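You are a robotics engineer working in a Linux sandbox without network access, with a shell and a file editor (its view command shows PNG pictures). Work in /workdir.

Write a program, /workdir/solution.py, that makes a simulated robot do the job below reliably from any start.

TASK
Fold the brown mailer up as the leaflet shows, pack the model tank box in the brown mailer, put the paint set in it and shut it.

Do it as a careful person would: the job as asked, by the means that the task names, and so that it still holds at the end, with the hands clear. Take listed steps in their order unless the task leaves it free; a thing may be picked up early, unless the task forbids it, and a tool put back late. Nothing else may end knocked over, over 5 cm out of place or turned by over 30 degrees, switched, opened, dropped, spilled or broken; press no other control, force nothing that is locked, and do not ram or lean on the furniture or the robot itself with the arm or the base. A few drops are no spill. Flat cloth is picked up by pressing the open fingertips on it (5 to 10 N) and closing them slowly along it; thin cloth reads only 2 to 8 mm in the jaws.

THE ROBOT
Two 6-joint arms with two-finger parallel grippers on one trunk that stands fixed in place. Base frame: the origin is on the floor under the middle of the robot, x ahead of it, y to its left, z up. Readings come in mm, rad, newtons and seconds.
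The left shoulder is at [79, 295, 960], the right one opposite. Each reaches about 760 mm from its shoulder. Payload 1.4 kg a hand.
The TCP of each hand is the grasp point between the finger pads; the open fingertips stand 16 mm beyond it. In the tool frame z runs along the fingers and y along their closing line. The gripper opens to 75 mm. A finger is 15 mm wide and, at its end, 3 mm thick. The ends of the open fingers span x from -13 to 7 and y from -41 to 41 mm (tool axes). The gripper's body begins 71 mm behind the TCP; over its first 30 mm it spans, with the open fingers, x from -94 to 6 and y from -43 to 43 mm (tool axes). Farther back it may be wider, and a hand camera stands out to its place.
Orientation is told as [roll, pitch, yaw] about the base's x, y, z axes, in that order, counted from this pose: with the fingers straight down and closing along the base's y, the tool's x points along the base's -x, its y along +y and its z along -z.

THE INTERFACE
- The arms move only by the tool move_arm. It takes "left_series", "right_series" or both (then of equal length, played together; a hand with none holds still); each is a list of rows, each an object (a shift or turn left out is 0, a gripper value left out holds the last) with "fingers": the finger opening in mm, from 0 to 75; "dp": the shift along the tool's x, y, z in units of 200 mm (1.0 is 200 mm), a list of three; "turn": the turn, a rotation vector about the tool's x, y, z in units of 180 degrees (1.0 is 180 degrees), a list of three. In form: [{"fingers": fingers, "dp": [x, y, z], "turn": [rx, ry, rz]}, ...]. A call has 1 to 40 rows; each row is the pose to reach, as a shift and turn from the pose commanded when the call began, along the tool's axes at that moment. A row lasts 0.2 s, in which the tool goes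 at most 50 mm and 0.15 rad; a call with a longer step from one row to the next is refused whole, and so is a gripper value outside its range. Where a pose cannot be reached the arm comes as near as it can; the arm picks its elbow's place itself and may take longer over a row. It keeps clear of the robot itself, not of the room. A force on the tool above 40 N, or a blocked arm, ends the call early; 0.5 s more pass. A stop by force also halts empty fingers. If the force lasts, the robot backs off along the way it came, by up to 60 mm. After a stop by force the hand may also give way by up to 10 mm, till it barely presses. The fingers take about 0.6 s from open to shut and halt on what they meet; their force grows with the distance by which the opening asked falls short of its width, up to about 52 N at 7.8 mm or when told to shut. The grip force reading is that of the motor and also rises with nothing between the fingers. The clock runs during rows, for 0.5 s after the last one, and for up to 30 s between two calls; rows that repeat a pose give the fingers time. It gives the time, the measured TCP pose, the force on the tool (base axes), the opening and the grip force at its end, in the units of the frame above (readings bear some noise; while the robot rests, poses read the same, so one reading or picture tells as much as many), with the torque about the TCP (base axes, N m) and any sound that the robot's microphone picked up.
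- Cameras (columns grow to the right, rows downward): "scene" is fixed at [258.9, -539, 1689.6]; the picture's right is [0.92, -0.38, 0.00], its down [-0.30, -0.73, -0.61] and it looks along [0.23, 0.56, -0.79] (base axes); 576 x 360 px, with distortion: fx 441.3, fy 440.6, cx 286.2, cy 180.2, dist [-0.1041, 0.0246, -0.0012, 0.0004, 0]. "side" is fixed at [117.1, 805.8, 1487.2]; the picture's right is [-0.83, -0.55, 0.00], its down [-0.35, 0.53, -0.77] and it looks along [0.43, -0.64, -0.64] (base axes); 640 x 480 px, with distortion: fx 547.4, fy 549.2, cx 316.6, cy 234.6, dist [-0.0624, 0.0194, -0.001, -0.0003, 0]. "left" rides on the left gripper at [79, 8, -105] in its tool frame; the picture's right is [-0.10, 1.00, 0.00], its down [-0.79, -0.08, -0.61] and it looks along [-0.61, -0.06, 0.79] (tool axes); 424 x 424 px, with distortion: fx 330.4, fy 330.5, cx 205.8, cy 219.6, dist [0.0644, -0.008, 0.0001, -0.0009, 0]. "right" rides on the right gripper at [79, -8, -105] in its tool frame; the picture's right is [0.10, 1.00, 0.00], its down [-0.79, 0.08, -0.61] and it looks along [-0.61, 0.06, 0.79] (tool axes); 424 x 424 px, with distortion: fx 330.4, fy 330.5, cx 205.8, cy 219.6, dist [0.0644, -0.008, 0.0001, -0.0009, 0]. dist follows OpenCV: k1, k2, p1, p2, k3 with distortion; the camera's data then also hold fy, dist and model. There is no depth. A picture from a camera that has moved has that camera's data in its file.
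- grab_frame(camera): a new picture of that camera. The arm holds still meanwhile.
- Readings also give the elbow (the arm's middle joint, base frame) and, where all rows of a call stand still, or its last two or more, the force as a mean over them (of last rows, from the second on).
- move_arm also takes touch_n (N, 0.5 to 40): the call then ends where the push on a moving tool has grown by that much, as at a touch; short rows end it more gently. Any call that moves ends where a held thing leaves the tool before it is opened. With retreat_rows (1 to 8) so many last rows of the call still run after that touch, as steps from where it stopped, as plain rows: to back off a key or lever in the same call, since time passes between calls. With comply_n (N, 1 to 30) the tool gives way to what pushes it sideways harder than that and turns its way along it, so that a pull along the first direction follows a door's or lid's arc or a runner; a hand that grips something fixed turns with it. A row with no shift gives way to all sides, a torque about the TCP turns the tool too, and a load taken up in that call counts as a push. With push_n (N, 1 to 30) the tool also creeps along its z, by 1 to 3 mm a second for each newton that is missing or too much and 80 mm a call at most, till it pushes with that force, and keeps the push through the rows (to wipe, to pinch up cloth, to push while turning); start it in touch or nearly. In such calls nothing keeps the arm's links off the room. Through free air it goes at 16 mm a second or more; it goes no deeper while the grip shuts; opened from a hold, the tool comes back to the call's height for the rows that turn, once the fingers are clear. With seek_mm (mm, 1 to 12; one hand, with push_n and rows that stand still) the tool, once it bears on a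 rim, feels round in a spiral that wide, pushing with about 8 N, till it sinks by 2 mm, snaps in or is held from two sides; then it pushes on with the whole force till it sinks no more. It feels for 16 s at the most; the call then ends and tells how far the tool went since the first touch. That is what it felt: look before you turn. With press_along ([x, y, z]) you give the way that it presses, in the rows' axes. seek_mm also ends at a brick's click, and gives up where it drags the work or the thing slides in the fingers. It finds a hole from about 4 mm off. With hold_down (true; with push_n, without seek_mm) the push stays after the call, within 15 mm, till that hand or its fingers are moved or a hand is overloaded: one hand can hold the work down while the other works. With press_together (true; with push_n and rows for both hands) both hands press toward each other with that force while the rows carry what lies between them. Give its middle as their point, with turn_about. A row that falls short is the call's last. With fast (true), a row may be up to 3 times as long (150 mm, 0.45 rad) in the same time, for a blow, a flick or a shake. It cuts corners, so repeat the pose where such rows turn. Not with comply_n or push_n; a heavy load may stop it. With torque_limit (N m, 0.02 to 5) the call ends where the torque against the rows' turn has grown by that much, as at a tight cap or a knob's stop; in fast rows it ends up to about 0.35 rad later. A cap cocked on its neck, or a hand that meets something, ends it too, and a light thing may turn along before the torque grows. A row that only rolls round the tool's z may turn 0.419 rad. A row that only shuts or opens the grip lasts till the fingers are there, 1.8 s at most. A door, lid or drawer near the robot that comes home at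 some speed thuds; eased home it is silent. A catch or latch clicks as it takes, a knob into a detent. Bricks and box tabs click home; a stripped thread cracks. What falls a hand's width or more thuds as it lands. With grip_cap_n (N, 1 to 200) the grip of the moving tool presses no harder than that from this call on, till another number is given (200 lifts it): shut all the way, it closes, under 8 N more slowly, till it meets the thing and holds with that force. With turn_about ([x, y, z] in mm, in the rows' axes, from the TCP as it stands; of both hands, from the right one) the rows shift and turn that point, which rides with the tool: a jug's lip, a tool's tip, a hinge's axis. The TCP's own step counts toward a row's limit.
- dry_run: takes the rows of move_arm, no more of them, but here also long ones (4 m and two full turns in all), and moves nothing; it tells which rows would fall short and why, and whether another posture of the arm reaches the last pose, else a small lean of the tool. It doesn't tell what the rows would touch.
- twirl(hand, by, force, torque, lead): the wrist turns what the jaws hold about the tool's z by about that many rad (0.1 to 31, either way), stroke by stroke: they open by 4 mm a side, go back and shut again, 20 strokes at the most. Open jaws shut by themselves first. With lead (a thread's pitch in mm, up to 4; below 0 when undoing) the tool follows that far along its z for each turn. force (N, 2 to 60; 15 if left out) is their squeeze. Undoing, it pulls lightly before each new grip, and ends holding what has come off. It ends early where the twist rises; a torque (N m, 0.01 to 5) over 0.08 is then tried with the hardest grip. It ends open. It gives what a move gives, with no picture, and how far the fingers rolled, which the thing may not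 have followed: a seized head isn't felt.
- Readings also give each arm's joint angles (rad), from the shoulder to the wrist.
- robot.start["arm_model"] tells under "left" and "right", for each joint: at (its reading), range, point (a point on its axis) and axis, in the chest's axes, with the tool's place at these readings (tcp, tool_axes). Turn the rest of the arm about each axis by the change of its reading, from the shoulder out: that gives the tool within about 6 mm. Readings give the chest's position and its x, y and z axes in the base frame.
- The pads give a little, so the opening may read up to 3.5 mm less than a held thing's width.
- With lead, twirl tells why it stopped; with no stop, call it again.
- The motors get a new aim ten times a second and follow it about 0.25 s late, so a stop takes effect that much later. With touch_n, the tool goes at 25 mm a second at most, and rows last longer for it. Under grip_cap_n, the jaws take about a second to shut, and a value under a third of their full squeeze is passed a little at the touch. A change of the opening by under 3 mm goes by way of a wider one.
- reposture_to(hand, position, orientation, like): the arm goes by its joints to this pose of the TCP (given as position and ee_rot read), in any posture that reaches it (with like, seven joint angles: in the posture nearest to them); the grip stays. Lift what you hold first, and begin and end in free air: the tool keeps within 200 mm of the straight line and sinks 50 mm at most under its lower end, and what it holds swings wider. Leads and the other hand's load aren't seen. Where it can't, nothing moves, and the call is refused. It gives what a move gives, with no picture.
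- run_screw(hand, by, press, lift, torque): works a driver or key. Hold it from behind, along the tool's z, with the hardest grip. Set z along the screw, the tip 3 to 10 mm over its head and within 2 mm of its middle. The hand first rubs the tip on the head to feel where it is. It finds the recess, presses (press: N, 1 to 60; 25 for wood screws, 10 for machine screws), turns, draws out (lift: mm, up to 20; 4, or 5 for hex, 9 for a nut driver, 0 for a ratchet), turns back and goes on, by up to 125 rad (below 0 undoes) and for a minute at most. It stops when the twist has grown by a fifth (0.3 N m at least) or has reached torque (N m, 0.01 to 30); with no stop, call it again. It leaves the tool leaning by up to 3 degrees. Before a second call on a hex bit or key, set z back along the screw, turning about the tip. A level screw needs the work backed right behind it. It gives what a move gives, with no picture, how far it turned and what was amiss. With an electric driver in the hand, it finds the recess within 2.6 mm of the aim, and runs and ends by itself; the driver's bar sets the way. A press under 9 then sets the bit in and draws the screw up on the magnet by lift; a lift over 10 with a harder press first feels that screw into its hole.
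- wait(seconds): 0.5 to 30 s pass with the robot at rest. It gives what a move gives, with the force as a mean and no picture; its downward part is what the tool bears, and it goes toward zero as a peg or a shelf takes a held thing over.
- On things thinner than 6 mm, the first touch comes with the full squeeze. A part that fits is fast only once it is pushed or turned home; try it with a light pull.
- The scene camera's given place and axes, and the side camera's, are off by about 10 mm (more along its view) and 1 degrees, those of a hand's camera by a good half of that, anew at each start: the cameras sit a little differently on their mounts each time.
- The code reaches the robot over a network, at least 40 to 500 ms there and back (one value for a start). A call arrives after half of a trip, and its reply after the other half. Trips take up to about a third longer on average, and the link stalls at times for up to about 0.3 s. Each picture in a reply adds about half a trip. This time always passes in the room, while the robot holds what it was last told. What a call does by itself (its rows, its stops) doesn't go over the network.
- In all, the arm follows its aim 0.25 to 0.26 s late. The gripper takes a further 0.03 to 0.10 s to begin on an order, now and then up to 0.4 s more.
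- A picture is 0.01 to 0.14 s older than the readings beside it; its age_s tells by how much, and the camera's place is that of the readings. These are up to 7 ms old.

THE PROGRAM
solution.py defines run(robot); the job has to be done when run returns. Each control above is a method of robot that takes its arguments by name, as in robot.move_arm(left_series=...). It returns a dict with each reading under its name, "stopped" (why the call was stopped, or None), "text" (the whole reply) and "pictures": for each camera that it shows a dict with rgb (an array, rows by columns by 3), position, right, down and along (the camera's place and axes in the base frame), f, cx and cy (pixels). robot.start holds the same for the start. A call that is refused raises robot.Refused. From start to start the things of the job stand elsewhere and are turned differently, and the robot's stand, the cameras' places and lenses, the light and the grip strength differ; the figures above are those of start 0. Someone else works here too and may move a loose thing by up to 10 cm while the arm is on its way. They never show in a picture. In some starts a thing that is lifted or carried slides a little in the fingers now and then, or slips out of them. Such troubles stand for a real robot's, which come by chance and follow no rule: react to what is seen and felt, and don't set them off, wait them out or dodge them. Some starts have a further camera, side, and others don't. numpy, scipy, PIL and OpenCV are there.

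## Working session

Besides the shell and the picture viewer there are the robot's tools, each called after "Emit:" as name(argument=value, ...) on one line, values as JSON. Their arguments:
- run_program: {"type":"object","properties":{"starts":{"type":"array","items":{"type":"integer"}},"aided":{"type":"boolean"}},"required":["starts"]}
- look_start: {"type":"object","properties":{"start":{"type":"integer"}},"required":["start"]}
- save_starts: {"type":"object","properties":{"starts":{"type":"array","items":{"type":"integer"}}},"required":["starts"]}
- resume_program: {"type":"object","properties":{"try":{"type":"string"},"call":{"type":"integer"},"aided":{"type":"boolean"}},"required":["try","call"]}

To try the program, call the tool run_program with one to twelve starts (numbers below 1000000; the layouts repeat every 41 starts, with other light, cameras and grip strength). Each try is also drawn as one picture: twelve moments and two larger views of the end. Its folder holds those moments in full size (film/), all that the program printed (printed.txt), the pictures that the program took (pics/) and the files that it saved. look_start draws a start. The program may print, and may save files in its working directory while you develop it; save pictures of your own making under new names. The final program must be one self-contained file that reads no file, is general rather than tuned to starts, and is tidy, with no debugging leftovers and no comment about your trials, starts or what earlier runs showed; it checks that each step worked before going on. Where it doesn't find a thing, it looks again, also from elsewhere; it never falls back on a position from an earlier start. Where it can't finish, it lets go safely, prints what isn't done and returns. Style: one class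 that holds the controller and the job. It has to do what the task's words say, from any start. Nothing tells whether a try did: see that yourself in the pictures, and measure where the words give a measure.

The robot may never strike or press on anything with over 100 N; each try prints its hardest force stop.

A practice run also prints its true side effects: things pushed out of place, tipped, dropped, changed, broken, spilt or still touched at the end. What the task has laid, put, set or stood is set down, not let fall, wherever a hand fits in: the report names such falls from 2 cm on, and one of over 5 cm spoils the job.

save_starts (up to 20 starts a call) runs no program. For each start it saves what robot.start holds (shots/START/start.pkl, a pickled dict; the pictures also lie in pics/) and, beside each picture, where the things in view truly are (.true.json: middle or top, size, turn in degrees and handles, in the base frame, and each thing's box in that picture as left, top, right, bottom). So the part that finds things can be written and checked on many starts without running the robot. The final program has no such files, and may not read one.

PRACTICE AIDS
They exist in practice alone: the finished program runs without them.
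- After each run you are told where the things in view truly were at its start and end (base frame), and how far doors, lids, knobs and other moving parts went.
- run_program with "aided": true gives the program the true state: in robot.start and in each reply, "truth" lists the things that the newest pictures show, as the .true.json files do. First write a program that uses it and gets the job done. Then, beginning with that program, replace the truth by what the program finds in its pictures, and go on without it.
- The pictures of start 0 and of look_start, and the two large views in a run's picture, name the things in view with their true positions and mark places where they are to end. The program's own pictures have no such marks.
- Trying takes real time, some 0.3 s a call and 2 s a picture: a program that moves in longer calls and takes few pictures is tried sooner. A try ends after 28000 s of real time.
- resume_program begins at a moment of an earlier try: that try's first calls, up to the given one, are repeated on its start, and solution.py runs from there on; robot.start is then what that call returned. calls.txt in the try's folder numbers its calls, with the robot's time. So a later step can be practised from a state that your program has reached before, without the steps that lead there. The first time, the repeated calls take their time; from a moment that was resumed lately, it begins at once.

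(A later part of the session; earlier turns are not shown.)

```bash
cd /workdir; cat src/f_pack.py src/f_shut.py
```

```text
    # ------------------------------------------------------------------ the contents

    def facing(self, hand, point):
        """A frame at the point with u towards the hand's shoulder."""
        way = (self.arms[hand]["points"][0] - point) * SIDE[hand]
        return self.side(hand, frame(turn(Z, np.degrees(np.arctan2(way[1], way[0]))), point))

    def ease_at(self, hand, name, spots):
        """The hand's ease at these spots on the thing, with regard to everything else."""
        pose = self.things.pop(name)
        ease = self.ease(hand, spots, slice(1, None))
        self.things[name] = pose
        return ease

    def choose_grasp(self, hand, name, shift=(0, 0, 0), least=0.0):
        """The frame (u along the thing) and the pitch at which the hand can take it across its middle, if any."""
        options = []
        for pitch in (20, 30, 10, 40):
            for flip in (0, 180):
                base = self.side(hand, frame(position=shift) @ self.things[name] @ frame(turn(Z, flip)))
                spots = [self.spot(base, z * Z, self.tilted(0, pitch), 75, POINT) for z in (4, 50)]
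                options.append((self.ease_at(hand, name, spots), base, pitch))
        ease, base, pitch = max(options, key=lambda option: option[0])
        return (base, pitch) if ease > least else None

    def pull_thing(self, hand, name, target, postures=((0, 22), (0, 10), (0, 32), (0, 42), (10, 51))):
        """Slides the thing to the target under two fingertips, set as near to its middle as the arm reaches."""
        pose, size = self.things[name], SIZE[name]
        toward = np.sign(carry(inverse(pose), self.arms[hand]["points"][0]))
        shift = target - pose[:3, 3]

        def spot(way, moved=0, rise=0, push=(0, 0, 0)):
            inset, posture = way
            base = self.facing(hand, carry(pose, toward * np.maximum(size / 2 - inset, 0) * (1, 1, 0)) + moved * shift)
            return self.spot(base, (size[2] + rise) * Z, self.tilted(*posture), 14, POINT, base[:3, :3].T @ push)

        ways = [(inset, posture) for inset in (62, 35, 22, 18, 15, 12, 9) for posture in postures]
        way = max(ways, key=lambda way: min(0.08, self.ease_at(hand, name, [spot(way, *at) for at in ((0, 0), (0, 16), (1, 0))])))
        self.travel(**{hand: spot(way, 0, 16)})
        self.settle(hand)
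        rise = self.land(hand, spot(way, push=-6 * Z))
        self.move(pace=12, rest=1, **{hand: spot(way, 1, rise, 2.8 * unit(shift) - 6 * Z)})
        self.lift_off(hand)
        self.things[name] = frame(pose[:3, :3], target)

    def pick(self, hand, name, base, pitch):
        length, width, height = SIZE[name]

        def spot(z, opening):
            return self.spot(base, z * Z, self.tilted(0, pitch), opening, POINT)

        self.travel(**{hand: spot(50, 75)})
        self.move(pace=12, **{hand: spot(30, 75)})
        self.settle(hand)
        self.move(pace=8, **{hand: spot(4, 75)})
        self.settle(hand)
        if self.tool(hand)[2, 3] - self.here(hand).pose[2, 3] > 8:
            raise Trouble(f"the {hand} hand came down on the {name}")
        if abs(self.grip(hand, width - 9, cap=22, rest=4) - width) > 6:
            raise Trouble(f"the {hand} hand missed the {name}")
        held = inverse(spot(4, 0).pose) @ self.things.pop(name)
        corners = [(u * (length - height) / 2, v * (width - height) / 2, height / 2) for u in np.linspace(-1, 1, 5) for v in (-1, 1)]
        self.load[hand] = np.c_[carry(held, corners), np.full(10, 0.7 * height)]
        self.carried[hand] = Carried(name, held, base, pitch)
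        self.move(pace=10, **{hand: spot(45, width - 9)})

    def slide(self, hand):
        """How the tool has to be moved to make up for the thing's having slid between the fingers."""
        name, held = self.carried[hand][:2]
        if abs(self.reading[hand + "_opening"] - SIZE[name][1]) > 6:
            self.unload(hand)
            raise Trouble(f"the {name} slipped out of the {hand} hand")
        pose, misfit = self.fit_block(self.snap(hand), name, self.tool(hand) @ held, [1, 3, 5])
        return held @ inverse(pose) @ self.tool(hand) if misfit < 3 else np.eye(4)

    def unload(self, hand):
        self.load[hand] = np.zeros((0, 4))
        del self.carried[hand]

    def put(self, hand, base, point):
        """Lowers the carried thing until it stands at the point, and lets go."""
        name, _, _, pitch = self.carried[hand]
        width, slide = SIZE[name][1], self.slide(hand)

        def spot(z, opening=width - 9, press=0):
            plain = self.spot(base, point + (z + 4) * Z, self.tilted(0, pitch), opening, POINT, -press * Z)
            return plain._replace(pose=plain.pose @ slide)

        rim = 74 - point[2] if point[2] else 20
        self.travel(**{hand: spot(rim + 10)})
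        slide = self.slide(hand)
        self.move(**{hand: spot(rim)})
        self.settle(hand)
        self.move(pace=10, rest=1, **{hand: [spot(8), spot(-3, press=1.5)]})
        if point[2] and self.tool(hand)[2, 3] - self.here(hand).pose[2, 3] > 14:
            self.move(pace=12, **{hand: spot(rim + 10)})
            raise Trouble(f"the {name} does not go down into the mailer")
        self.grip(hand, width + 9, cap=200, rest=2)
        self.unload(hand)
        self.move(pace=12, **{hand: [spot(2, width + 9), spot(rim + 5, width + 9)]})

    # ------------------------------------------------------------------ the lid

    def fold_wing(self, hand):
        """One fingertip sweeps the lid's wing round from behind, the other one backs the lid, and they pinch it flat."""
        base, name, lid = self.side(hand), hand + " wing", self.fold("lid")
        start, rotation = self.fold(name), self.tilted(0, 62)

        def sweeping(degrees, force=0, lean=0, clear=0, shift=(0, 0, 0)):
            point, onward = self.outside(hand, name, np.interp(degrees, (60, 85), (116, 120)), 164,
                                         clear + 3 * max(0, polar(degrees)[0]), {name: degrees, "lid": lid + lean})
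            return self.spot(base, point + shift, rotation, 54, (-2, 27, 15.3), force * onward)

        def pinching(degrees, clear, force=0, opening=None):
            point = self.outside(hand, name, 122, 164, 0, {name: degrees})[0]
            gap = self.outside(hand, "lid", 0, 164, clear, {})[0][1] - point[1]
            return self.spot(base, point, rotation, gap if opening is None else opening, (-2, gap / 2, 15.3), -force * U)

        def backing(u, gap):
            return self.spot(base, self.outside(hand, "lid", u, 164, 2, {})[0], rotation, gap, (-2, -gap / 2, 15.3))

        self.travel(**{hand: sweeping(start, clear=14, shift=(25, 0, 15))})
        self.move(pace=12, **{hand: sweeping(start, clear=14)})
        self.settle(hand)
        sweep = [(10, 0.8, 5), (25, 1.7, 10), (45, 2, 10), (65, 2.4, 7), (85, 2.7, 2)]
        self.move(pace=10, **{hand: [sweeping(start)] + [sweeping(*row) for row in sweep if row[0] > start + 5]})
        self.move(pace=8, rest=1, **{hand: [pinching(*row) for row in ((100, 13, 2.8), (114, 7, 3), (128, 2, 2.7), (143, 1, 2.2), (157, 1, 1.5))]})
        self.move(cap=24, rest=5, **{hand: pinching(172, 1, 0, 0)})
        self.move(pace=12, cap=200, **{hand: [backing(32, 30), backing(34, 55), backing(40, 75), backing(115, 75)]})
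        self.expect(name, 92, 10)

    def hold_side(self, hand):
        """Pins the mailer to the table by the top of a side wall, near its front end."""
        base, rotation, u = self.side(hand), self.tilted(0, 54), 83 if self.fold("lid") < 25 else 86
        self.travel(**{hand: self.spot(base, (u + 8, -34, 85), rotation, 20, (7, 0, 15))})
        self.move(pace=10, **{hand: self.spot(base, (u, -34, 72), rotation, 20, (7, 0, 15))})
        self.settle(hand)
        self.land(hand, self.spot(base, (u, -34, 64), rotation, 20, (7, 0, 15), -11 * Z))

    def bend_tuck(self, hand):
        """Grips the tuck from above and bends it as far over as the wrist goes."""
        lid, start, towards = self.fold("lid"), self.fold("tuck"), -SIDE[hand] * V

        def spot(degrees, lean=0, force=0, gap=3, opening=0, radius=32):
            crease = self.crease("tuck", towards, self.supposing(lid=lid + lean))
            return self.spot(crease, self.flap(25, radius, degrees, gap / 2)[0], self.tilted(0, 45, degrees - 90), opening,
                             far_pad(gap), force * np.array([0, -1.3, -1]))

        self.travel(**{hand: spot(start, gap=40, opening=40, radius=75)})
        self.move(pace=12, **{hand: spot(start, gap=40, opening=40)})
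        self.settle(hand)
        self.grip(hand, 0, cap=200, rest=3)
        self.check_grip(hand, "the tuck")
        bends = [spot(*row) for row in ((15, -8, 1.2), (30, -18, 2.2), (50, -22, 2.7), (70, -24, 3), (85, -25, 3.3),
                                        (94, -26, 3.5), (100, -26, 3.6), (106, -26, 3.7)) if row[0] > start]
        self.move(pace=10, rest=1, **{hand: [bend for bend in bends if self.solve(hand, bend.pose)[1] > 0.12]})
        self.move(pace=10, **{hand: [spot(80, -14, 1.5), spot(58, -2)]})
        self.grip(hand, 36, rest=2)
        self.move(**{hand: spot(58, -2, gap=36, opening=36, radius=80)})
        self.expect("tuck", 56, 10)

    def shut_lid(self, hand):
        """Presses the tuck under, takes tuck and lid between the fingertips and leads the tuck in behind the front wall."""
        base, holder, lid, tuck = self.side(hand), OTHER[hand], self.fold("lid"), self.fold("tuck")

        def on_tuck(lid, tuck, roll=0, press=0, shut=0, back=91, shift=(0, 0, 0)):
            folds = {"back": back, "lid": lid, "tuck": tuck}
            point, inward = self.outside(hand, "tuck", 25, 250, 0, folds)
            behind, onward = self.outside(hand, "lid", 25, 200, 0, folds)
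            gap = min(62, (point - behind) @ onward / -(np.r_[0, polar(roll)] @ onward)) if tuck > 90 else 62
            push = press * unit(self.outside(hand, "lid", 25, 112.4, 0, folds)[0] - point) + shut * onward
            return self.spot(base, point + shift, self.tilted(0, 25, roll), gap, near_pad(gap), push)

        def on_lid(lid, roll, gap, force):
            point, onward = self.outside(hand, "lid", 25, 175, 0, {"back": 91, "lid": lid})
            return self.spot(base, point, self.tilted(0, 25, roll), gap, far_pad(gap), force * onward)

        now = {"back": self.fold("back")}
        self.travel(**{hand: on_tuck(lid, tuck, shift=(0, 30, 6) if now["back"] + lid + tuck < 160 else (0, 5, 25), **now)})
        self.settle(hand)
        folding = [(6, 65, 0, 0.8, 0.7), (19, 75, 0, 1.6, 1.2), (26, 85, 0, 2.5, 1.6), (33, 96, 0, 3, 2.1), (40, 108, 4, 2.3, 2.7),
                   (47, 120, 16, 1.5, 3.2), (57, 120, 26, 1.5, 3.6)]
        path = [on_tuck(max(row[0], min(lid, 45)), *row[1:]) for row in folding if row[1] > tuck + 4]
        self.move(pace=8, cap=12, **{hand: [on_tuck(lid, tuck, **now)] + path[:-4]})
        aside = self.here(holder, 35 * Z - 35 * base[:3, 0])
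        self.move(pace=8, **{hand: path[-4:], holder: [self.here(holder), aside]})
        for press in (2, 4.5, 7):
            self.move(pace=8, rest=2, **{hand: on_tuck(68, 120, 34, press, 3.2 + press / 2)})
            if self.tool(hand)[2, 3] - self.here(hand).pose[2, 3] < 4.5:
                break
        else:
            raise Trouble("the lid does not come down")
        self.move(pace=8, cap=200, rest=1, **{hand: [on_lid(72, 12, 47, 5), on_lid(79, 0, 62, 6), on_lid(86, 0, 62, 8),
                                                     on_lid(91, 0, 62, 11)]})
        self.lift_off(hand, 50)
        self.expect("back", 91, 2)
        self.expect("lid", 88, 10)
        self.expect("tuck", 92, 5)

    def press_lid(self, hand):
        """Presses the lid home near its front edge."""
        lid = self.fold("lid")

        def spot(lid, clear=0, force=0):
            point, onward = self.outside(hand, "lid", 10, 196, clear, {"lid": lid})
            return self.spot(self.side(hand), point, self.tilted(0, 20), 0, POINT, force * onward)

        self.travel(**{hand: spot(lid, 20)})
        self.move(pace=8, **{hand: [spot(lid), spot((lid + 92) / 2, 0, 4), spot(93, 0, 6)]})
        self.move(rest=2, **{hand: spot(93, 0, 14)})
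        self.lift_off(hand, 50)
```

```bash
cd /workdir; cat src/g_steps.py src/z_tail.py; cat dev/harness.py dev/mk.py dev/go.sh dev/mock.py dev/all.py
```

```text
    # ------------------------------------------------------------------ the job, step by step

    def survey(self):
        """Finds the blank, the table and the two things, and calibrates the hands and cameras."""
        self.restart(slice(None), 0, UNCALIBRATED)
        self.place(frame(position=(400, 0, TABLE)), 100)
        self.park(*HANDS)
        fixed = [self.snap(camera) for camera in self.cameras]
        shots = fixed + [self.snap(hand) for hand in HANDS]
        self.place(self.search(shots), 30)
        self.mark_room(self.table_edge(shots) - 20)
        shots += self.calibrate()
        self.restart(slice(0, 24), self.state[:24], 1e-5)
        for shot in fixed:
            self.fit_or_keep(shot, (10, 6), start=self.search([shot], 70))
        self.restart(slice(24, 36), self.state[24:36], 1e-5)
        self.mark_room(self.table_edge(shots))
        for name in SIZE:
            pose, misfit = min((self.see_thing(shot, name) for shot in shots), key=lambda found: found[1])
            if misfit < 6:
                self.things[name] = pose
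        self.park(*HANDS)

    def resting_place(self, name):
        """Where the thing is out of the way of the folding."""
        if name == TANK:
            return np.array([max(self.edge + 130, 320), self.lane + 385, TABLE])
        ahead, aside = self.things[name][:2, 3]
        return np.array([max(ahead, self.site(0, 358, 60)[0, 3] + 275), min(aside, self.lane - 185), TABLE])

    def in_the_way(self, name):
        """Whether the thing lies where the fingers work, or where the blank will sweep as it is turned."""
        zones = [(14, 225, 55), (20, 302, 35), (14, -225, 55), (140, -185, 55), (-20, -45, 280 if abs(self.spin_left()) > 50 else 0)]
        place = self.things[name][:2, 3] - self.site(0, 358, 60)[:2, 3]
        return any(np.linalg.norm(place - zone[:2]) < zone[2] + np.hypot(*SIZE[name][:2]) / 2 for zone in zones)

    def make_room(self):
        for name, hand in PACKER.items():
            if name in self.things and not self.in_the_way(name):
                continue
            self.find_thing(name)
            for _ in range(3):
                target = self.resting_place(name)
                if self.in_the_way(name) and np.linalg.norm(target - self.things[name][:3, 3]) > 20:
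                    self.pull_thing(hand, name, target)
                    self.find_thing(name)
            self.park(hand)

    def spin_left(self):
        return np.degrees(rotvec(self.site(-90, 388, 60)[:3, :3] @ self.box()[:3, :3].T))[2]

    def lay_out(self):
        """Brings the blank to where both hands reach it, with its lid away from the robot."""
        site = self.site(-90, 388, 60)
        for tried in range(8):
            spin = self.spin_left()
            if max(abs(spin) / 4, np.linalg.norm(self.box()[:3, 3] - site[:3, 3]) / 10) < 1 + tried / 4:
                return self.park(*HANDS)
            target = site
            if abs(spin) > 50:
                aside = np.array([max(335, self.edge + 65), self.lane - 45, TABLE])
                there = np.linalg.norm(self.box()[:3, 3] - aside) < 50
                target = frame(turn(Z, there * np.clip(spin, -50, 50)) @ self.box()[:3, :3], aside)
            self.drag(target)
            hand = "right" if self.lane < 0 else "left"
            self.park(OTHER[hand])
            self.look(hand)
        raise Trouble("the blank does not come round")

    def raise_front(self):
        if self.fold("front") > 45:
            return
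        hand = "right" if self.lane < 0 else "left"
        for _ in range(7):
            if self.fold("front") > 17:
                break
            self.pry_front(hand)
            if not self.check(self.snap(hand), "front"):
                self.look(hand, "front")
        else:
            raise Trouble("the front wall does not stay up")
        self.look(hand, "front")
        self.swing_front(hand, self.site(-100 if hand == "right" else -92, 358, 60))
        self.look(hand, "front")
        self.park(*HANDS)
        if self.fold("front") < 45:
            raise Trouble("the front wall fell back")

    def take_front(self, hand):
        """Takes hold of the front wall; if that is turned too far away, the other hand first turns it back."""
        if min(self.solve(hand, self.on_front(hand, rise=rise).pose)[1] for rise in (0, 75)) < 0.15:
            other = OTHER[hand]
            self.park(hand)
            self.hold_front(other)
            self.carry_to(other, self.site(-90, 372, 65))
            self.drop_front(other)
            self.look(other)
            self.park(other)
        self.hold_front(hand)

    def bring(self, holder, target, *folds):
        """The holder takes the mailer to the target by its front wall and keeps hold of it."""
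        self.take_front(holder)
        self.carry_to(holder, target)
        self.look(OTHER[holder], *folds)

    def raise_back(self):
        if self.fold("back") < 20:
            self.bring("left", self.site(-100, 358, 60))
            self.take_wing()
            self.drop_front("left")
            self.look("left")
            self.lift_back()
            self.look("right", "back")
            if self.fold("back") < 20:
                raise Trouble("the back wall fell back")
        for force in (22, 24.5, 27):
            if self.fold("back") < 82.5:
                self.press_back(force)
                self.look("right", "back")
        if self.fold("back") < 72:
            raise Trouble("the back wall does not stay up")

    def fold_ear(self, hand, wall):
        name = f"{hand} {wall} ear"
        for _ in range(4):
            if self.fold(name) > 74:
                return
            if wall == "front":
                self.stroke_ear(hand, wall, (0, 45, 2, 0), 170)
            elif self.fold(name) < 35:
                self.stroke_ear(hand, wall, (-90, 52, 8, -25), 115)
            else:
                self.stroke_ear(hand, wall, (12, 46, 24, -6), 170)
            self.look(hand, name, *["back"] * (hand == "right"))
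        if self.fold(name) <= 74:
            raise Trouble(f"the {name} does not stay in")

    def close_side(self, hand):
        holder, side = OTHER[hand], hand + " side"
        if hand not in self.clicked or self.fold(hand + " outer") < 78:
            self.latched.discard(hand)
            ears = [f"{hand} back ear", f"{hand} front ear"] * (self.fold(hand + " outer") < 25)
            self.bring(holder, self.site(-90, 372, 65), *ears)
            for name in ears:
                self.fold_ear(hand, name.split()[1])
            for tried in range(3):
                self.clicked.discard(hand)
                if hand == "right":
                    self.nudge_back()
                    self.look(hand, "back")
                self.roll_side(hand)
                self.look(hand, side)
                if hand not in self.clicked and self.fold(hand + " outer") > 78:
                    self.seat_side(hand, 25)
                    self.look(hand, side)
                if self.fold(hand + " outer") > 78 and (hand in self.clicked or tried and self.fold(hand + " top") > 78):
                    break
            else:
                raise Trouble(f"the {side} does not latch")
            self.drop_front(holder)
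        self.park(holder)
        self.seat_side(hand, 3)
        self.look(hand, side)
        if self.fold(hand + " outer") < 78:
            raise Trouble(f"the {side} sprang open")
        self.latched.add(hand)
        for name, degrees in (("outer", 89), ("top", 86), ("inner", 95), ("front ear", 89), ("back ear", 89)):
            self.expect(f"{hand} {name}", degrees, 1)

    def lies_inside(self, name, height):
        """Looks into the mailer from above."""
        hand = PACKER[name]
        self.travel(**{hand: self.within_reach(hand, self.spot(self.side(hand), (45, -8, 150), self.tilted(0, 5, 6), 75))})
        pose, misfit = self.see_thing(self.snap(hand), name, height)
        return misfit < 6 and (np.abs(carry(inverse(self.box()), pose[:3, 3])[:2]) < (35, 28)).all()

    def pack(self, name, height):
        hand = PACKER[name]
        self.park(OTHER[hand])
        if name in self.taken and self.lies_inside(name, height):
            return
        self.take_front(hand)
        self.carry_to(hand, self.side(hand, self.facing(hand, self.site(0, 385, 90)[:3, 3])) @ frame(turn(Z, SIDE[hand] * 8)))
        self.drop_front(hand)
        self.look(hand)
        for _ in range(4):
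            self.find_thing(name)
            grasp = self.choose_grasp(hand, name)
            if grasp:
                break
            place = self.things[name][:3, 3]
            way = (self.resting_place(name) if name == TANK else (440, min(place[1], self.lane - 175), TABLE)) - place
            part = next((part for part in (0.4, 0.6, 0.8) if self.choose_grasp(hand, name, part * way, 0.15)), 1.0)
            self.pull_thing(hand, name, place + part * way)
        else:
            raise Trouble(f"the {name} cannot be taken where it lies")
        self.taken.add(name)
        self.pick(hand, name, *grasp)
        self.put(hand, self.side(hand), np.array([0, 1, height]))
        self.look(hand)
        if not self.lies_inside(name, height):
            raise Trouble(f"the {name} does not lie in the mailer")

    def close_wing(self, hand):
        holder, name = OTHER[hand], hand + " wing"
        self.park(hand)
        self.bring(holder, self.site(-90 - 8 * SIDE[hand], 378, 62, np.clip(self.lane + 20, 0, 85) * (hand == "right")))
        for _ in range(4):
            self.look(hand, "lid", name, high=True)
            if self.fold(name) > 84:
                break
            self.fold_wing(hand)
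        else:
            raise Trouble(f"the {name} does not stay in")
        self.drop_front(holder)
        self.look(hand)

    def shut(self):
        if self.fold("lid") < 58:
            self.park("right")
            self.look("left")
            self.hold_side("left")
            for _ in range(3):
                self.look("right", "tuck", *["lid"] * (self.fold("lid") < 20), high=True)
                if self.fold("tuck") > 42 or self.fold("lid") > 20:
                    break
                self.bend_tuck("right")
            else:
                raise Trouble("the tuck does not stay bent")
            self.shut_lid("right")
            self.look("right", "closure", "tuck", high=True)
        for _ in range(3):
            if self.fold("lid") < 58:
                raise Trouble("the tuck did not go in")
            self.press_lid("right")
            self.look("right", "closure", high=True)
            if self.fold("back") + self.fold("lid") > 168:
                return
        raise Trouble("the lid does not stay down")

    def let_go(self):
        """Sets down what is carried, opens the fingers and takes the hands up and away."""
        for hand in HANDS:
            try:
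                if hand in self.carried:
                    self.put(hand, self.carried[hand].origin, np.zeros(3))
                self.leave(hand)
                self.grip(hand, min(75, max(self.opening[hand], self.reading[hand + "_opening"] + 22)), cap=200, rest=2)
                for _ in range(2):
                    if self.gaps(hand, self.joints[hand], self.opening[hand])[:3].min() < 25:
                        self.move(pace=15, **{hand: self.here(hand, 45 * Z)})
            except Trouble as trouble:
                print(f"While letting go: {trouble}")
        for hand in HANDS:
            try:
                self.park(hand)
            except Trouble as trouble:
                print(f"While letting go: {trouble}")

    def attempt(self, title, step, hand, folds):
        """Runs a step; after trouble it lets go, looks at the folds that the step touches, and tries again."""
        for tried in range(4):
            try:
                if self.carried:
                    raise Trouble("a hand is not free")
                if tried and hand:
                    self.look(hand, *folds, high=self.fold("lid") > 30 or "tuck" in folds)
                    self.park(hand)
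                step()
                return True
            except (Trouble, self.robot.Refused) as trouble:
                print(f"Could not {title} yet: {trouble}")
                self.let_go()
        return False

    def run(self):
        steps = [("find the mailer", self.survey, None, []),
                 ("make room", self.make_room, None, []),
                 ("lay the blank out", self.lay_out, "left", []),
                 ("raise the front wall", self.raise_front, "right", ["front"]),
                 ("raise the back wall", self.raise_back, "right", ["front", "back", "right wing"])]
        steps += [(f"close the {hand} side", partial(self.close_side, hand), hand,
                   [f"{hand} side"] + ["front", "back"] * (hand == "right") + [f"{hand} back ear", f"{hand} front ear"])
                  for hand in ("right", "left")]
        steps += [(f"pack the {name}", partial(self.pack, name, height), PACKER[name], [])
                  for name, height in ((TANK, CARD), (PAINTS, CARD + SIZE[TANK][2]))]
        steps += [(f"fold the {hand} wing", partial(self.close_wing, hand), hand, []) for hand in HANDS]
        steps += [("shut the lid", self.shut, "right", ["closure", "tuck"])]
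        for k, step in enumerate(steps):
            if not self.attempt(*step):
                print("Not done: " + "; ".join(title for title, *_ in steps[k:]) + ".")
                return
        self.let_go()
        print("The mailer is folded, packed and shut.")


def run(robot):
    MailerJob(robot).run()

import pickle,base64,zlib,time,traceback,sys
np.set_printoptions(precision=1,suppress=True,linewidth=220)
TN={'front':'front wall','back':'back wall','lid':'lid','tuck':'tuck flap'}
for _h in HANDS: TN.update({f'{_h} {a}':f'{_h} {b}' for a,b in(('front ear','front ear'),('back ear','back ear'),('outer','outer wall'),('top','wall top'),('inner','inner wall'),('wing','lid wing'))})
def short(n): return ''.join(w[0] for w in n.split()) if ' ' in n else n
READ=[]; SKIP=[]; WATCH={}; LINES=[]
import builtins
if not MOCK:
    def print(*a): LINES.append(' '.join(map(str,a))); open('log.txt','a').write(LINES[-1]+'\n')
class Spy:
    def __init__(s,robot,n=0): s.r=robot; s.n=n; s.start=robot.start; s.Refused=robot.Refused; s.truth=robot.start.get('truth',[])
    def __getattr__(s,k):
        def f(**kw):
            r=getattr(s.r,k)(**kw); s.n+=1; k=='reposture_to' and print('  reposture',s.n); s.truth=r.get('truth',s.truth); READ.append((s.n,k,{a:b for a,b in r.items() if a not in('pictures','truth')}))
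            for l in r['text'].split('\n'):
                if k!='grab_frame' and k!='dry_run' and (not l.startswith(('left_','right_','chest','clock','head','stopped: no','stopped: None')) and 'joints allow' not in l and 'stops so far' not in l and l.strip()): print('  TXT',s.n,l[:200])
            return r
        return f
class Dev(MailerJob):
    log=[]; saves={}; bias=(2,2.5); last={}; cheat=True
    def T(s): return {t['name'].replace('brown mailer ',''):t for t in s.robot.truth}
    def now(s):
        T=s.T(); m=T.get('brown mailer'); v={short(n):T[t]['now'] for n,t in TN.items() if t in T}
        if m: v.update(x=m['centre'][0],y=m['centre'][1],yaw=m['yaw'],tilt=m['tilt'])
        return v
    def st(s,tag='',cam=None,full=False):
        if MOCK: return
        for c in ([cam] if isinstance(cam,str) else cam or []): s.snap(c)
        v=s.now(); ch={k:x for k,x in v.items() if abs(x-(0 if full else s.last.get(k,0)))>1.4}; s.last.update(ch)
        print(f"[{s.robot.n} t{s.reading['clock']:.0f}]",tag,' '.join(f"{k}={x:.0f}" for k,x in ch.items()))
    def tipstr(s,h):
        B=inverse(s.side(h)); p=carry(B@s.tool(h),TIP); w=carry(B@s.here(h).pose,TIP); f=lambda x:','.join(f'{y:.0f}' for y in x)
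        return f"{h[0]}({f(p)}) m({f(p-w)}) F({f(B[:3,:3]@s.reading[h+'_contact_force'])}) g{s.reading[h+'_opening']:.1f}/{s.reading[h+'_grip_force']:.0f}"
    def caller(s):
        return [f for f in traceback.extract_stack()[:-2] if f.name not in('move','land','leave','lift_off','grip','<listcomp>','spot')][-1]
    def move(s,pace=30.0,rest=0,cap=None,**paths):
        c=s.caller(); w=WATCH.get(c.name)
        if MOCK or not w or traceback.extract_stack()[-2].name in('leave','land'): return MailerJob.move(s,pace,rest,cap,**paths)
        paths={h:[p] if isinstance(p,Spot) else p for h,p in paths.items()}; N=max(map(len,paths.values())); step,cam=w
        for k in range(0,N,step):
            MailerJob.move(s,pace,rest if k+step>=N else 0,cap,**{h:p[k:k+step] or p[-1:] for h,p in paths.items()})
            s.st(f"{c.name[:9]}:{c.lineno}.{min(N,k+step)} "+' '.join(s.tipstr(h) for h in paths),cam or next(iter(paths)))
    def truth_pose(s):
        m=s.T().get('brown mailer'); return m and frame(turn(Z,m['yaw']),m['centre'])
    def fit(s,shot,reaches,courses=(),start=None):
        q=MailerJob.fit(s,shot,reaches,courses,start); T=s.T(); P=s.truth_pose(); names=[n for c in courses for n in c]; st=[f.name for f in traceback.extract_stack()[:-1] if f.name not in('run','attempt','check','fit_or_keep','look','bring')]
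        o=f"[{s.robot.n} t{s.reading['clock']:.0f}] {st[-1][:10]} {shot['camera'][0]} q{q*100:.0f}"
        if P is not None:
            e=s.box()[:2,3]-P[:2,3]-s.bias; a=np.degrees(rotvec(s.box()[:3,:3]@P[:3,:3].T))[2]; t=T['brown mailer']['tilt']
            o+=f" e({e[0]:.0f},{e[1]:.0f},{a:.0f})"*int(np.linalg.norm(e)>4 or abs(a)>2)+f" tilt{t}"*int(t>0)
        for p in s.panels[1:]:
            n=p.name; t=T.get(TN[n],{}).get('now')
            if n in names or t is not None and abs(t-s.fold(n))>6 and not n.endswith(('top','inner')): o+=f" {short(n)}={s.fold(n):.0f}"+(f"/{t:.0f}" if t is not None and abs(t-s.fold(n))>2.5 else '')
        if st[-1]!='calibrate' or q<.5: print(o)
        return q
    def mark_room(s,edge):
        MailerJob.mark_room(s,edge); P=s.truth_pose()
        if P is not None: s.bias=s.box()[:2,3]-P[:2,3]
        print('edge',edge,'box',s.box()[:2,3],np.degrees(s.state[POSE][2]).round(),'bias',np.array(s.bias))
    def search(s,shots,within=None):
        P=MailerJob.search(s,shots,within); within or print('  search',P[:2,3]); return P
    def thing_str(s,name,P,r):
        t=s.T().get(name)
        return f"{name[:5]} r{r:.1f}"+(f" at {P[:2,3].round()}" if P is not None else '')+(f" e{(carry(P,SIZE[name]*Z/2)-t['centre']-np.r_[s.bias,0]).round()} {(np.degrees(np.arctan2(P[1,0],P[0,0]))-t['yaw']+90)%180-90:.0f} tilt{t['tilt']}" if t and P is not None else '')
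    def see_thing(s,shot,name,height=0.):
        P,r=MailerJob.see_thing(s,shot,name,height); c=traceback.extract_stack()[-2].name
        if c!='<genexpr>': print(f'[{s.robot.n}]',c,shot['camera'][0],s.thing_str(name,P,r))
        return P,r
    def fit_block(s,shot,name,start,free):
        P,r=MailerJob.fit_block(s,shot,name,start,free)
        if 1 in free: d=inverse(start)@P; print(f'[{s.robot.n}] in hand',d[:3,3],np.degrees(rotvec(d[:3,:3]))[1].round(),s.thing_str(name,P,r))
        return P,r
    def pull_thing(s,hand,name,target,*a): print('  pull',name[:5],target[:2].round(),*a); MailerJob.pull_thing(s,hand,name,target,*a)
    def land(s,h,g):
        r=MailerJob.land(s,h,g); c=s.caller().name
        if c in('pull_thing','hold_side') and not MOCK: print(f'  land {c} rise{r:.0f}',s.tipstr(h),np.degrees(s.joints[h][2]).round())
        return r
    def let_go(s):
        e=sys.exc_info()[1]
        if e: print('  in',' '.join(f'{f.name}:{f.lineno}' for f in traceback.extract_tb(e.__traceback__)[1:] if f.name not in('move','play','play_rows','send')),*[s.tipstr(h) for h in HANDS]); MOCK or s.st('  truth',HANDS,True)
        MailerJob.let_go(s)
    def attempt(s,title,*a):
        if title in SKIP: return True
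        s.save(title); return MailerJob.attempt(s,title,*a)
    def snap(s,camera):
        shot=MailerJob.snap(s,camera); r=s.reading
        s.log.append(dict(n=s.robot.n,camera=camera,shot={k:v for k,v in shot.items() if k in('camera','pose','rgb','focal','centre','dist','joints','opening')},things=dict(s.things),room=(s.edge,s.lane),truth=s.robot.truth,state=s.state.copy(),spread=s.spread.copy(),opening=dict(s.opening),joints=dict(s.joints),read={h:s.read_joints(h) for h in HANDS},bias=s.bias,where=[f.name for f in traceback.extract_stack()[-7:-1]]))
        return shot
    def need(s,ok):
        if not ok: raise Trouble('need')
    def resync(s):
        if MOCK: return
        for h in HANDS:
            P=s.aim[h]
            if P[2,3]>785 and not s.wrench[h].any() and s.opening[h]>30:
                s.reading=s.robot.reposture_to(hand=h,position=P[:3,3].tolist(),orientation=Rotation.from_matrix(P[:3,:3]@DOWN).as_euler('xyz').tolist(),like=s.reading[h+'_joint angles'])
    def save(s,tag):
        s.saves[tag]=(s.robot.n,pickle.dumps({k:v for k,v in s.__dict__.items() if k not in('robot','reading','panels','marks','index','log')})); print('==',tag,s.robot.n)
def run(robot):
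    d=Dev(Spy(robot)); t=time.time()
    if STATE: d.__dict__.update(pickle.loads(zlib.decompress(base64.b64decode(STATE)))); d.robot.n=CALL; d.resync()
    try: script(d)
    finally:
        if not MOCK: d.st('end',None,True); pickle.dump(d.saves,open('saves.pkl','wb')); pickle.dump(READ,open('read.pkl','wb')); pickle.dump((d.log,robot.start.get('arm_model')),open('log.pkl','wb')); builtins.print(LINES[-2][:150],'troubles',sum(l.startswith('Could') for l in LINES))
"mk.py script [run tag] -> solution.py"
import sys,glob,pickle,zlib,base64
src=''.join(open(f).read() for f in sorted(glob.glob('/workdir/src/[a-y]_*.py')))
if sys.argv[1]=='final': open('/workdir/solution.py','w').write(src+open('/workdir/src/z_tail.py').read()); sys.exit()
st='STATE=None;CALL=0'
if len(sys.argv)>2:
    d=glob.glob(f'/workdir/runs/{sys.argv[2]}*')[0]; n,b=pickle.load(open(d+'/saves.pkl','rb'))[sys.argv[3]]; st=f"STATE={base64.b64encode(zlib.compress(b))!r};CALL={n}"; print('resume',d,n)
open('/workdir/solution.py','w').write(src+'\nMOCK=False;'+st+'\n'+open('/workdir/dev/harness.py').read()+open('/workdir/dev/common.py').read()+open(f'/workdir/dev/{sys.argv[1]}.py').read())
cd /workdir; python dev/mk.py "$@" && python dev/mock.py 2>&1| cut -c1-130 | grep -E "Could|While|Not done|packed and|pull [mp]|  in |Error|File|cannot|room-|room1?[0-9] |ARM-|ARM1?[0-9] |J.:[0-9] |BODY [a-z]*:-"
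"offline dry run of solution.py with perfect arms: prints margins per call"
import sys,pickle,numpy as np,traceback
G={}; exec(compile(open('/workdir/solution.py').read().replace('MOCK=False','MOCK=True'),'solution.py','exec'),G); globals().update({k:v for k,v in G.items() if not k.startswith('__')})
class Rb:
    class Refused(Exception): pass
    start=pickle.load(open('/workdir/shots/6/start.pkl','rb'))
def play(s,tracks,cap=None):
    N=len(next(iter(tracks.values()))); best={}; rep=[]
    for k in range(N):
        for h,t in tracks.items(): s.joints[h],s.opening[h],s.wrench[h]=t[k]
        for h in tracks if k%3==0 or k==N-1 else ():
            q=s.joints[h]; b=s.balls(h,q,s.opening[h]); g=s.gaps(h,q,s.opening[h]); e=s.arms[h]['range']; m=np.degrees(np.minimum(q-e[:,0],e[:,1]-q)); cg=s.card_gaps(b); nf=len(s.hull(h,0))-27
            B=best.setdefault(h,dict(j=np.full(6,999.),g=np.full(4,999.),c=np.full(17,999.),cb=np.full(17,999.),t=999))
            B['j']=np.minimum(B['j'],m); B['g']=np.minimum(B['g'],g); B['c']=np.minimum(B['c'],cg); B['cb']=np.minimum(B['cb'],s.card_gaps(b[nf:])); B['t']=min(B['t'],(b[nf:,2]-b[nf:,3]).min()-750)
    f=[x for x in traceback.extract_stack() if x.filename=='solution.py' and x.name not in('move','travel','grip','run','park','leave','land','lift_off')][-1]
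    for h,B in best.items():
        j=B['j'].argmin(); nm=lambda c,t:','.join(f"{short(s.panels[i].name)}:{c[i]:.0f}" for i in np.argsort(c)[:4] if c[i]<t)
        print(f"{f.name}:{f.lineno} {h[0]} n{N} J{JOINTS[j]+1}:{B['j'][j]:.0f}",f"room{B['g'][2]:.0f}"*int(B['g'][2]<40),f"ARM{B['g'][3]:.0f}"*int(B['g'][3]<40),f"bodytable{B['t']:.0f}"*int(B['t']<25),'fing',nm(B['c'],6),'| BODY '+nm(B['cb'],14) if B['cb'].min()<14 else '')
    s.reading=dict(s.reading); s.rows=getattr(s,'rows',0)+N+4
    for h in HANDS: s.reading[h+'_opening']=max(3,s.opening[h])+8*(s.opening[h] in(45,35)); s.reading[h+'_grip_force']=50
Dev.play=play; Dev.anchor=lambda s,h:None; Dev.settle=lambda s,*h:None; Dev.read_joints=lambda s,h:s.joints[h] if hasattr(s,'joints') and h in s.joints else MailerJob.read_joints(s,h)
if __name__=='__main__':
    Dev.snap=lambda s,c:{'camera':c}; Dev.fit=lambda s,*a,**k:1; Dev.learn_fingertips=lambda s,*a:None; Dev.table_edge=lambda s,a:CFG[3]
    Dev.search=lambda s,sh,w=None:s.box() if w else frame(turn(Z,CFG[2]),(*CFG[:2],750))
    def see(s,sh,n,h=0):
        c=CFG[4+(n==PAINTS)]; return (s.box() if h else s.things.get(n,frame(turn(Z,c[2]),(*c[:2],750)))),1
    Dev.see_thing=see; Dev.fit_block=lambda s,sh,n,p,f:(p,1); rs=Dev.roll_side
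    def roll(s,h): rs(s,h); s.clicked.add(h)
    Dev.roll_side=roll
    G['run'](Rb())
"mock on many layouts"
import pickle,sys,subprocess,os,re,collections,numpy as np
from concurrent.futures import ThreadPoolExecutor
L=pickle.load(open('/workdir/dev/lay.pkl','rb')); R=pickle.load(open('/workdir/dev/edges.pkl','rb'))
def go(k):
    M,_,T,P=L[k]; f=lambda t:(*t['centre'][:2],t['yaw']); e=min((180,230,280,330),key=lambda x:abs(x+4-R[k][0]))
    o=subprocess.run(['python','/workdir/dev/mock.py'],env=dict(os.environ,CFG=str((*f(M),e,f(T),f(P))),OMP_NUM_THREADS='1',OPENBLAS_NUM_THREADS='1'),capture_output=True,text=True); o=o.stdout+o.stderr; open(f'/tmp/mock{k}.txt','w').write(o); W={}
    for l in o.split('\n'):
        if re.search('Could|While|Not done|Error|  in ',l): W.setdefault(l[:110],'')
        if l.startswith(('pick','pull_thing')): l=re.sub('room-[23] ','',l)
        for m in re.findall(r'room-\d+|room[0-7] |ARM-\d+|ARM\d |J.:[0-3] ',l): W[l.split(':')[0]+' '+l.split()[1]+' '+re.sub(r'-?\d+ ?$','',m)]=re.search(r'-?\d+ ?$',m)[0].strip()
    return f"{k} ({M['centre'][0]:.0f},{M['centre'][1]:.0f},{M['yaw']:.0f}) e{e} pulls{o.count('  pull ')} "+'; '.join(a+b for a,b in W.items())[:420]
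for s in ThreadPoolExecutor(2).map(go,[int(k) for k in sys.argv[1:]] or range(41)): print(s,flush=True)
```

```bash
cd /workdir; ls runs | tail -30; cat dev/vis.py dev/ed.py dev/base.py dev/pic.py dev/tip.py; ls -la runs/069*103*
```

```text
067_start47
067_start51
067_start73
067_start85
067_start94
067_start97
068_start41
068_start52
068_start54
068_start55
068_start57
068_start59
068_start64
068_start66
068_start70
068_start71
068_start79
068_start88
069_start100
069_start103
069_start108
069_start111
069_start120
069_start121
069_start82
069_start87
069_start91
069_start95
069_start96
069_start98
"vision test bed on logged looks"
import pickle,glob,sys,numpy as np,cv2,time
sys.path.insert(0,'/workdir/dev'); from mock import *
for k in('fit','learn_fingertips'): setattr(Dev,k,getattr(MailerJob,k))
def prep(D,l):
    s=l['shot']; p=dict(rgb=s['rgb'],right=U,down=V,along=Z,position=(0,0,0),f=1,cx=0,cy=0); sh=MailerJob.prepare(D,'scene',p); sh.update(s); return sh
def looks(pat,want=lambda l:'look' in l['where'][-3:] and l['camera'] in HANDS):
    for d in sorted(glob.glob('/workdir/runs/'+pat)):
        L,am=pickle.load(open(d+'/log.pkl','rb')); rb=Rb(); rb.start=dict(Rb.start,arm_model=am); D=Dev(Spy(rb)); known={}
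        for l in L:
            T={t['name'].replace('brown mailer ',''):t for t in l['truth']}; m=T.get('brown mailer'); fresh={n:T[t]['now'] for n,t in TN.items() if t in T}
            if not want(l) or not m: continue
            D.state=l['state'].copy(); D.spread=l['spread'].copy(); prior=D.state.copy(); D.place(frame(turn(Z,m['yaw']),np.add(m['centre'],(*l['bias'],0))),2)
            for n,a in fresh.items(): D.expect(n,a,1)
            kid=[n for n in('right wing','left wing','tuck','lid') if n in fresh]
            if 'back' not in fresh and kid:
                def err(b):
                    P=D.supposing(back=b); e=0
                    for n in kid:
                        p=D.panels[D.index[n]]; q=carry(inverse(P[D.index[n]]),np.add(T[TN[n]]['pivot'],(*l['bias'],0)))-p.pivot; e+=(np.cross(q,p.axis)**2).sum()
                    return e
                fresh['back']=min(np.arange(-2,96,.5),key=err); D.expect('back',fresh['back'],1)
            yield d.split('/')[-1],l,D,prior,fresh,m
def draw(D,sh,z=2):
    im=cv2.resize(sh['rgb'][...,::-1],None,fx=z,fy=z,interpolation=cv2.INTER_CUBIC); e=D.edges_in_view(sh); st,S,ag=D.edge_strength(sh,e,2.5)
    for p,k,s,a in zip(e.pixels,e.kinds,S.max(1),ag): cv2.circle(im,tuple(((p+.5)*z-.5).round().astype(int).tolist()),2 if s>.7 else 1,[(0,255,0),(255,255,0),(255,0,255)][k] if s>.7 else (0,0,255) if a else (99,99,99),-1)
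    return im
def sheet(ims,cols,w=None):
    ims=[cv2.resize(i,(w,i.shape[0]*w//i.shape[1]),interpolation=cv2.INTER_AREA) if w else i for i in ims]; ims+=[ims[0]*0]*(-len(ims)%cols); cv2.imwrite('/tmp/m.png',np.vstack([np.hstack(ims[i:i+cols]) for i in range(0,len(ims),cols)]))
def edit(p,*pairs):
    p='/workdir/'+('' if '/' in p else 'src/')+p; s=open(p).read()
    for a,b in pairs:
        assert a in s,(p,a); s=s.replace(a,b)
    open(p,'w').write(s)
def cut(p,a,b,new=''):
    p='/workdir/'+('' if '/' in p else 'src/')+p; s=open(p).read(); i=s.index(a); j=s.index(b,i) if b else len(s); open(p,'w').write(s[:i]+new+s[j:])
import sys,glob,pickle,numpy as np
G={}; exec(compile(''.join(open(f).read() for f in sorted(glob.glob('/workdir/src/[a-y]_*.py'))),'src','exec'),G); globals().update({k:v for k,v in G.items() if not k.startswith('__')})
np.set_printoptions(precision=1,suppress=True,linewidth=200)
class Rb:
    class Refused(Exception): pass
    start=pickle.load(open('/workdir/shots/6/start.pkl','rb'))
def load(run,tag):
    d=MailerJob(Rb()); n,b=pickle.load(open(glob.glob(f'/workdir/runs/{run}*')[0]+'/saves.pkl','rb'))[tag]; d.__dict__.update(pickle.loads(b)); d.read_joints=lambda h:d.joints[h]; return d
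"pic.py cols width RUN:call[:cam] ... -> /tmp/m.png from log.pkl"
import sys,pickle,glob,cv2,numpy as np
cols,w=int(sys.argv[1]),int(sys.argv[2]); C={}; ims=[]
for a in sys.argv[3:]:
    r,n=a.split(':')[:2]; d=glob.glob(f'/workdir/runs/{r}')[0]
    if d not in C: C[d]=pickle.load(open(d+'/log.pkl','rb'))[0]
    l=min(C[d],key=lambda l:abs(l['n']-int(n))); im=l['shot']['rgb'][...,::-1]; im=cv2.resize(im,(w,w*im.shape[0]//im.shape[1]),interpolation=cv2.INTER_CUBIC); im=np.pad(im,((0,w-im.shape[0]),(0,0),(0,0)))
    cv2.putText(im,f"{r[-3:]}:{l['n']}",(3,14),0,.5,(0,255,255),1); ims.append(im)
ims+=[ims[0]*0]*(-len(ims)%cols); cv2.imwrite('/tmp/m.png',np.vstack([np.hstack(ims[i:i+cols]) for i in range(0,len(ims),cols)]))
"tip.py run a b hand: tip in the mailer's side frame"
import sys; sys.path.insert(0,'/workdir/dev'); from base import *
d0=glob.glob(f'/workdir/runs/{sys.argv[1]}*')[0]; R=pickle.load(open(d0+'/read.pkl','rb')); L,am=pickle.load(open(d0+'/log.pkl','rb')); a,b,h=int(sys.argv[2]),int(sys.argv[3]),sys.argv[4]
rb=Rb(); rb.start=dict(Rb.start,arm_model=am); d=MailerJob(rb); f=lambda x:','.join(f'{y:.0f}' for y in x)
for n,k,r in R:
    if a<=n<=b and k!='grab_frame':
        d.state=next((l for l in L if l['n']>n),L[-1])['state']; d.reading=r; B=inverse(d.side(h)); o=OTHER[h]; T=B@d.tool(h)
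        print(n,f"t{r['clock']:.0f} ({f(carry(T,TIP))}) z({f(100*T[:3,2])}) F({f(B[:3,:3]@r[h+'_contact_force'])}) g{r[h+'_opening']}/{r[h+'_grip_force']:.0f} | o({f(carry(B@d.tool(o),TIP))}) g{r[o+'_opening']}",r.get('heard') or '')
total 42000
drwxr-xr-x   4 agent agent     4096 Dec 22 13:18 .
drwxr-xr-x 110 agent agent     4096 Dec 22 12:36 ..
-rw-r--r--   1 agent agent    10702 Jan  1  1970 calls.txt
drwxr-xr-x   2 agent agent     4096 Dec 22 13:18 film
-rw-r--r--   1 agent agent  1332325 Jan  1  1970 film.png
-rw-r--r--   1 agent agent 40263925 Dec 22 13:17 log.pkl
-rw-r--r--   1 agent agent     3489 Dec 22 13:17 log.txt
drwxr-xr-x   2 agent agent     4096 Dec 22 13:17 pics
-rw-r--r--   1 agent agent     1606 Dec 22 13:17 printed.txt
-rw-r--r--   1 agent agent   806035 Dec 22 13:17 read.pkl
-rw-r--r--   1 agent agent   443846 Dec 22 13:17 saves.pkl
-rw-r--r--   1 agent agent   110828 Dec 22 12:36 solution.py
```

```bash
cd /workdir; cat runs/069*103*/log.txt; tail -22 runs/069*120*/log.txt; python dev/pic.py 4 420 069*103:495 069*103:506 069*120:524 069*120:533 069*95:457 069*87:519 069*103:490 069*120:515
```

```text
== find the mailer 0
  search [470.  35.]
edge 212.5 box [470.  35.] 15.0 bias [4. 5.]
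[20 t31] survey s q59 e(-10,-0,-0)
[20 t31] survey s q61 e(-9,-1,-0)
edge 227.5 box [460.6  33.5] 14.0 bias [-5.4  3.5]
== make room 21
[23] find_thing l model r0.3 at [477. 350.] e[-0.  2.  0.] 1 tilt0
  pull model [358. 419.]
  land pull_thing rise-0 l(-96,304,22) m(0,0,-0) F(1,-0,5) g14.6/0 105.0
[32] find_thing l model r0.2 at [358. 417.] e[-1.  1.  0.] 0 tilt0
[35] find_thing r paint r0.4 at [ 524. -199.] e[2. 4. 0.] 0 tilt0
  pull paint [ 633. -199.]
  land pull_thing rise-1 r(9,-242,18) m(-2,-1,-0) F(-0,0,6) g14.4/0 88.0
[42] find_thing r paint r0.3 at [ 637. -199.] e[1. 3. 0.] 0 tilt0
== lay the blank out 43
[53 t100] lay_out l q73
[64 t122] lay_out l q-40 e(-12,8,-21)
[64 t122] lay_out l q63
[75 t145] lay_out l q70
[85 t166] lay_out l q76
[96 t186] lay_out l q74
== raise the front wall 97
[107 t204] raise_fron l q60 front=12
[116 t220] raise_fron l q61 front=25
[118 t223] raise_fron l q75 front=25
[140 t263] raise_fron l q78 front=66
== raise the back wall 141
[157 t288] raise_back r q64
[168 t311] raise_back l q76
[178 t336] raise_back r q55 back=35
[192 t379] raise_back r q76 back=86
== close the right side 192
[205 t399] close_side r q66 rfe=0 rbe=-21
[213 t426] fold_ear r q65 back=80 rbe=53/57
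[221 t447] fold_ear r q69 back=73 rbe=89
[229 t466] fold_ear r q67 back=73 rfe=87
[233 t484] close_side r q63 back=85
  TXT 245 heard: click
[250 t522] close_side r q59 ro=88 rt=82/84 ri=96
[262 t541] close_side r q68 ro=87 rt=81/89 ri=95/90
== close the left side 262
[274 t559] close_side l q79 lfe=0 lbe=-20
[281 t586] fold_ear l q79 lbe=53
[289 t606] fold_ear l q78 lbe=87/90
[296 t624] fold_ear l q78 lfe=86/89
[312 t659] close_side l q69 lo=50 lt=48/51 li=68/64
  TXT 318 heard: click
[323 t687] close_side l q77 lo=89 lt=84/80 li=97
[335 t706] close_side l q80 lo=88 lt=86 li=97/92
== pack the model tank box 335
[353 t736] pack l q63
[355] find_thing l model r0.3 at [358. 419.] e[-1.  2.  0.] 0 tilt0
[365] in hand [-1.8  0.   1.5] -1.0 model r0.3 at [358. 418.] e[ 0. -2.  1.] -0 tilt0
[367] in hand [-0.2  0.   3.4] -1.0 model r1.1 at [388.  34.] e[-1.  1.  2.] -0 tilt1
[375 t777] pack l q56
[377] lies_inside l model r1.3 at [392.  32.] e[ 5. -3.  0.] 0 tilt0
== pack the paint set 377
[392 t812] pack r q65
[394] find_thing r paint r0.4 at [ 638. -198.] e[1. 4. 0.] -0 tilt0
  pull paint [ 559. -198.]
  land pull_thing rise-1 r(44,343,17) m(1,1,-1) F(-0,-0,5) g14.2/0 59.0
[403] find_thing r paint r0.4 at [ 563. -199.] e[1. 3. 0.] 1 tilt0
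[411] in hand [-4.3  0.  -0.2] 0.0 paint r0.6 at [ 563. -202.] e[ 4.  2. -3.] 1 tilt0
[413] in hand [-8.1 -0.  -3.6] 2.0 paint r1.8 at [392.  40.] e[ 1.  6. -5.] 1 tilt0
[421 t871] pack r q63
[423] lies_inside r paint r1.2 at [389.  31.] e[2. 2. 0.] 1 tilt0
== fold the left wing 423
[438 t897] close_wing l q72
[440 t900] close_wing l q72 lid=0 lw=1
[449 t921] close_wing l q67 lid=-1 lw=89
[454 t929] close_wing l q66
== fold the right wing 454
[469 t954] close_wing r q55
[471 t956] close_wing r q60 lid=2 rw=3
[479 t976] close_wing r q61 e(1,6,1) lid=1 rw=90
[484 t984] close_wing r q39
== shut the lid 484
[487 t990] shut l q68
  land hold_side rise-0 l(80,-35,67) m(1,-1,-2) F(1,2,10) g20.0/0 120.0
[495 t1004] shut r q74 e(1,6,1) lid=-0 tuck=2
[506 t1025] shut r q67 e(3,3,0) lid=-7 tuck=120/56
[510 t1033] end front=90 back=83 lid=-12 tuck=56 lfe=90 lbe=90 lo=90 lt=86 li=94 lw=93 rt=87 rw=93 x=383 y=-22 yaw=-99
[423] in hand [ 5.8 -0.  -7.5] -2.0 paint r2.1 at [383. -13.] e[-1. -2.  1.] -2 tilt7
[431 t778] pack r q68 e(3,4,-2)
[433] lies_inside r paint r1.1 at [393.  -0.] e[6. 2. 0.] -2 tilt0
== fold the left wing 433
[447 t800] close_wing l q69 e(0,-2,-3)
[449 t802] close_wing l q68 e(3,0,-3) lid=1 lw=3
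  TXT 457 the right forearm leant on something, up to 13 N
[459 t822] close_wing l q45 e(-0,-0,-4) lid=8/1 lw=50
[469 t840] close_wing l q66 e(0,-2,-2) lid=1 lw=7
[477 t857] close_wing l q57 e(-0,-3,-3) lid=-0 lw=89
[482 t865] close_wing l q68 e(-0,-3,-3)
== fold the right wing 482
[497 t886] close_wing r q56 e(-2,4,-2) lw=82/91
[499 t889] close_wing r q58 e(1,2,-3) lid=5/-0 rw=4
[509 t908] close_wing r q57 e(0,6,-2) lid=-0 lw=99/91 rw=90
[514 t915] close_wing r q62 e(-2,4,-2) lw=80/91
== shut the lid 514
[517 t921] shut l q49 e(0,0,-3)
  land hold_side rise1 l(79,-35,68) m(0,-1,-2) F(0,1,8) g20.5/0 118.0
[524 t931] shut r q72 e(3,7,-2) lid=-0 tuck=2/-1
[533 t948] shut r q65 e(4,6,-3) lid=1 tuck=120/49
[537 t954] end front=90 back=83 lid=-4 tuck=46 lfe=90 lbe=90 lo=90 lt=86 li=94 lw=91 rt=83 rw=92 x=376 y=3 yaw=-97
```

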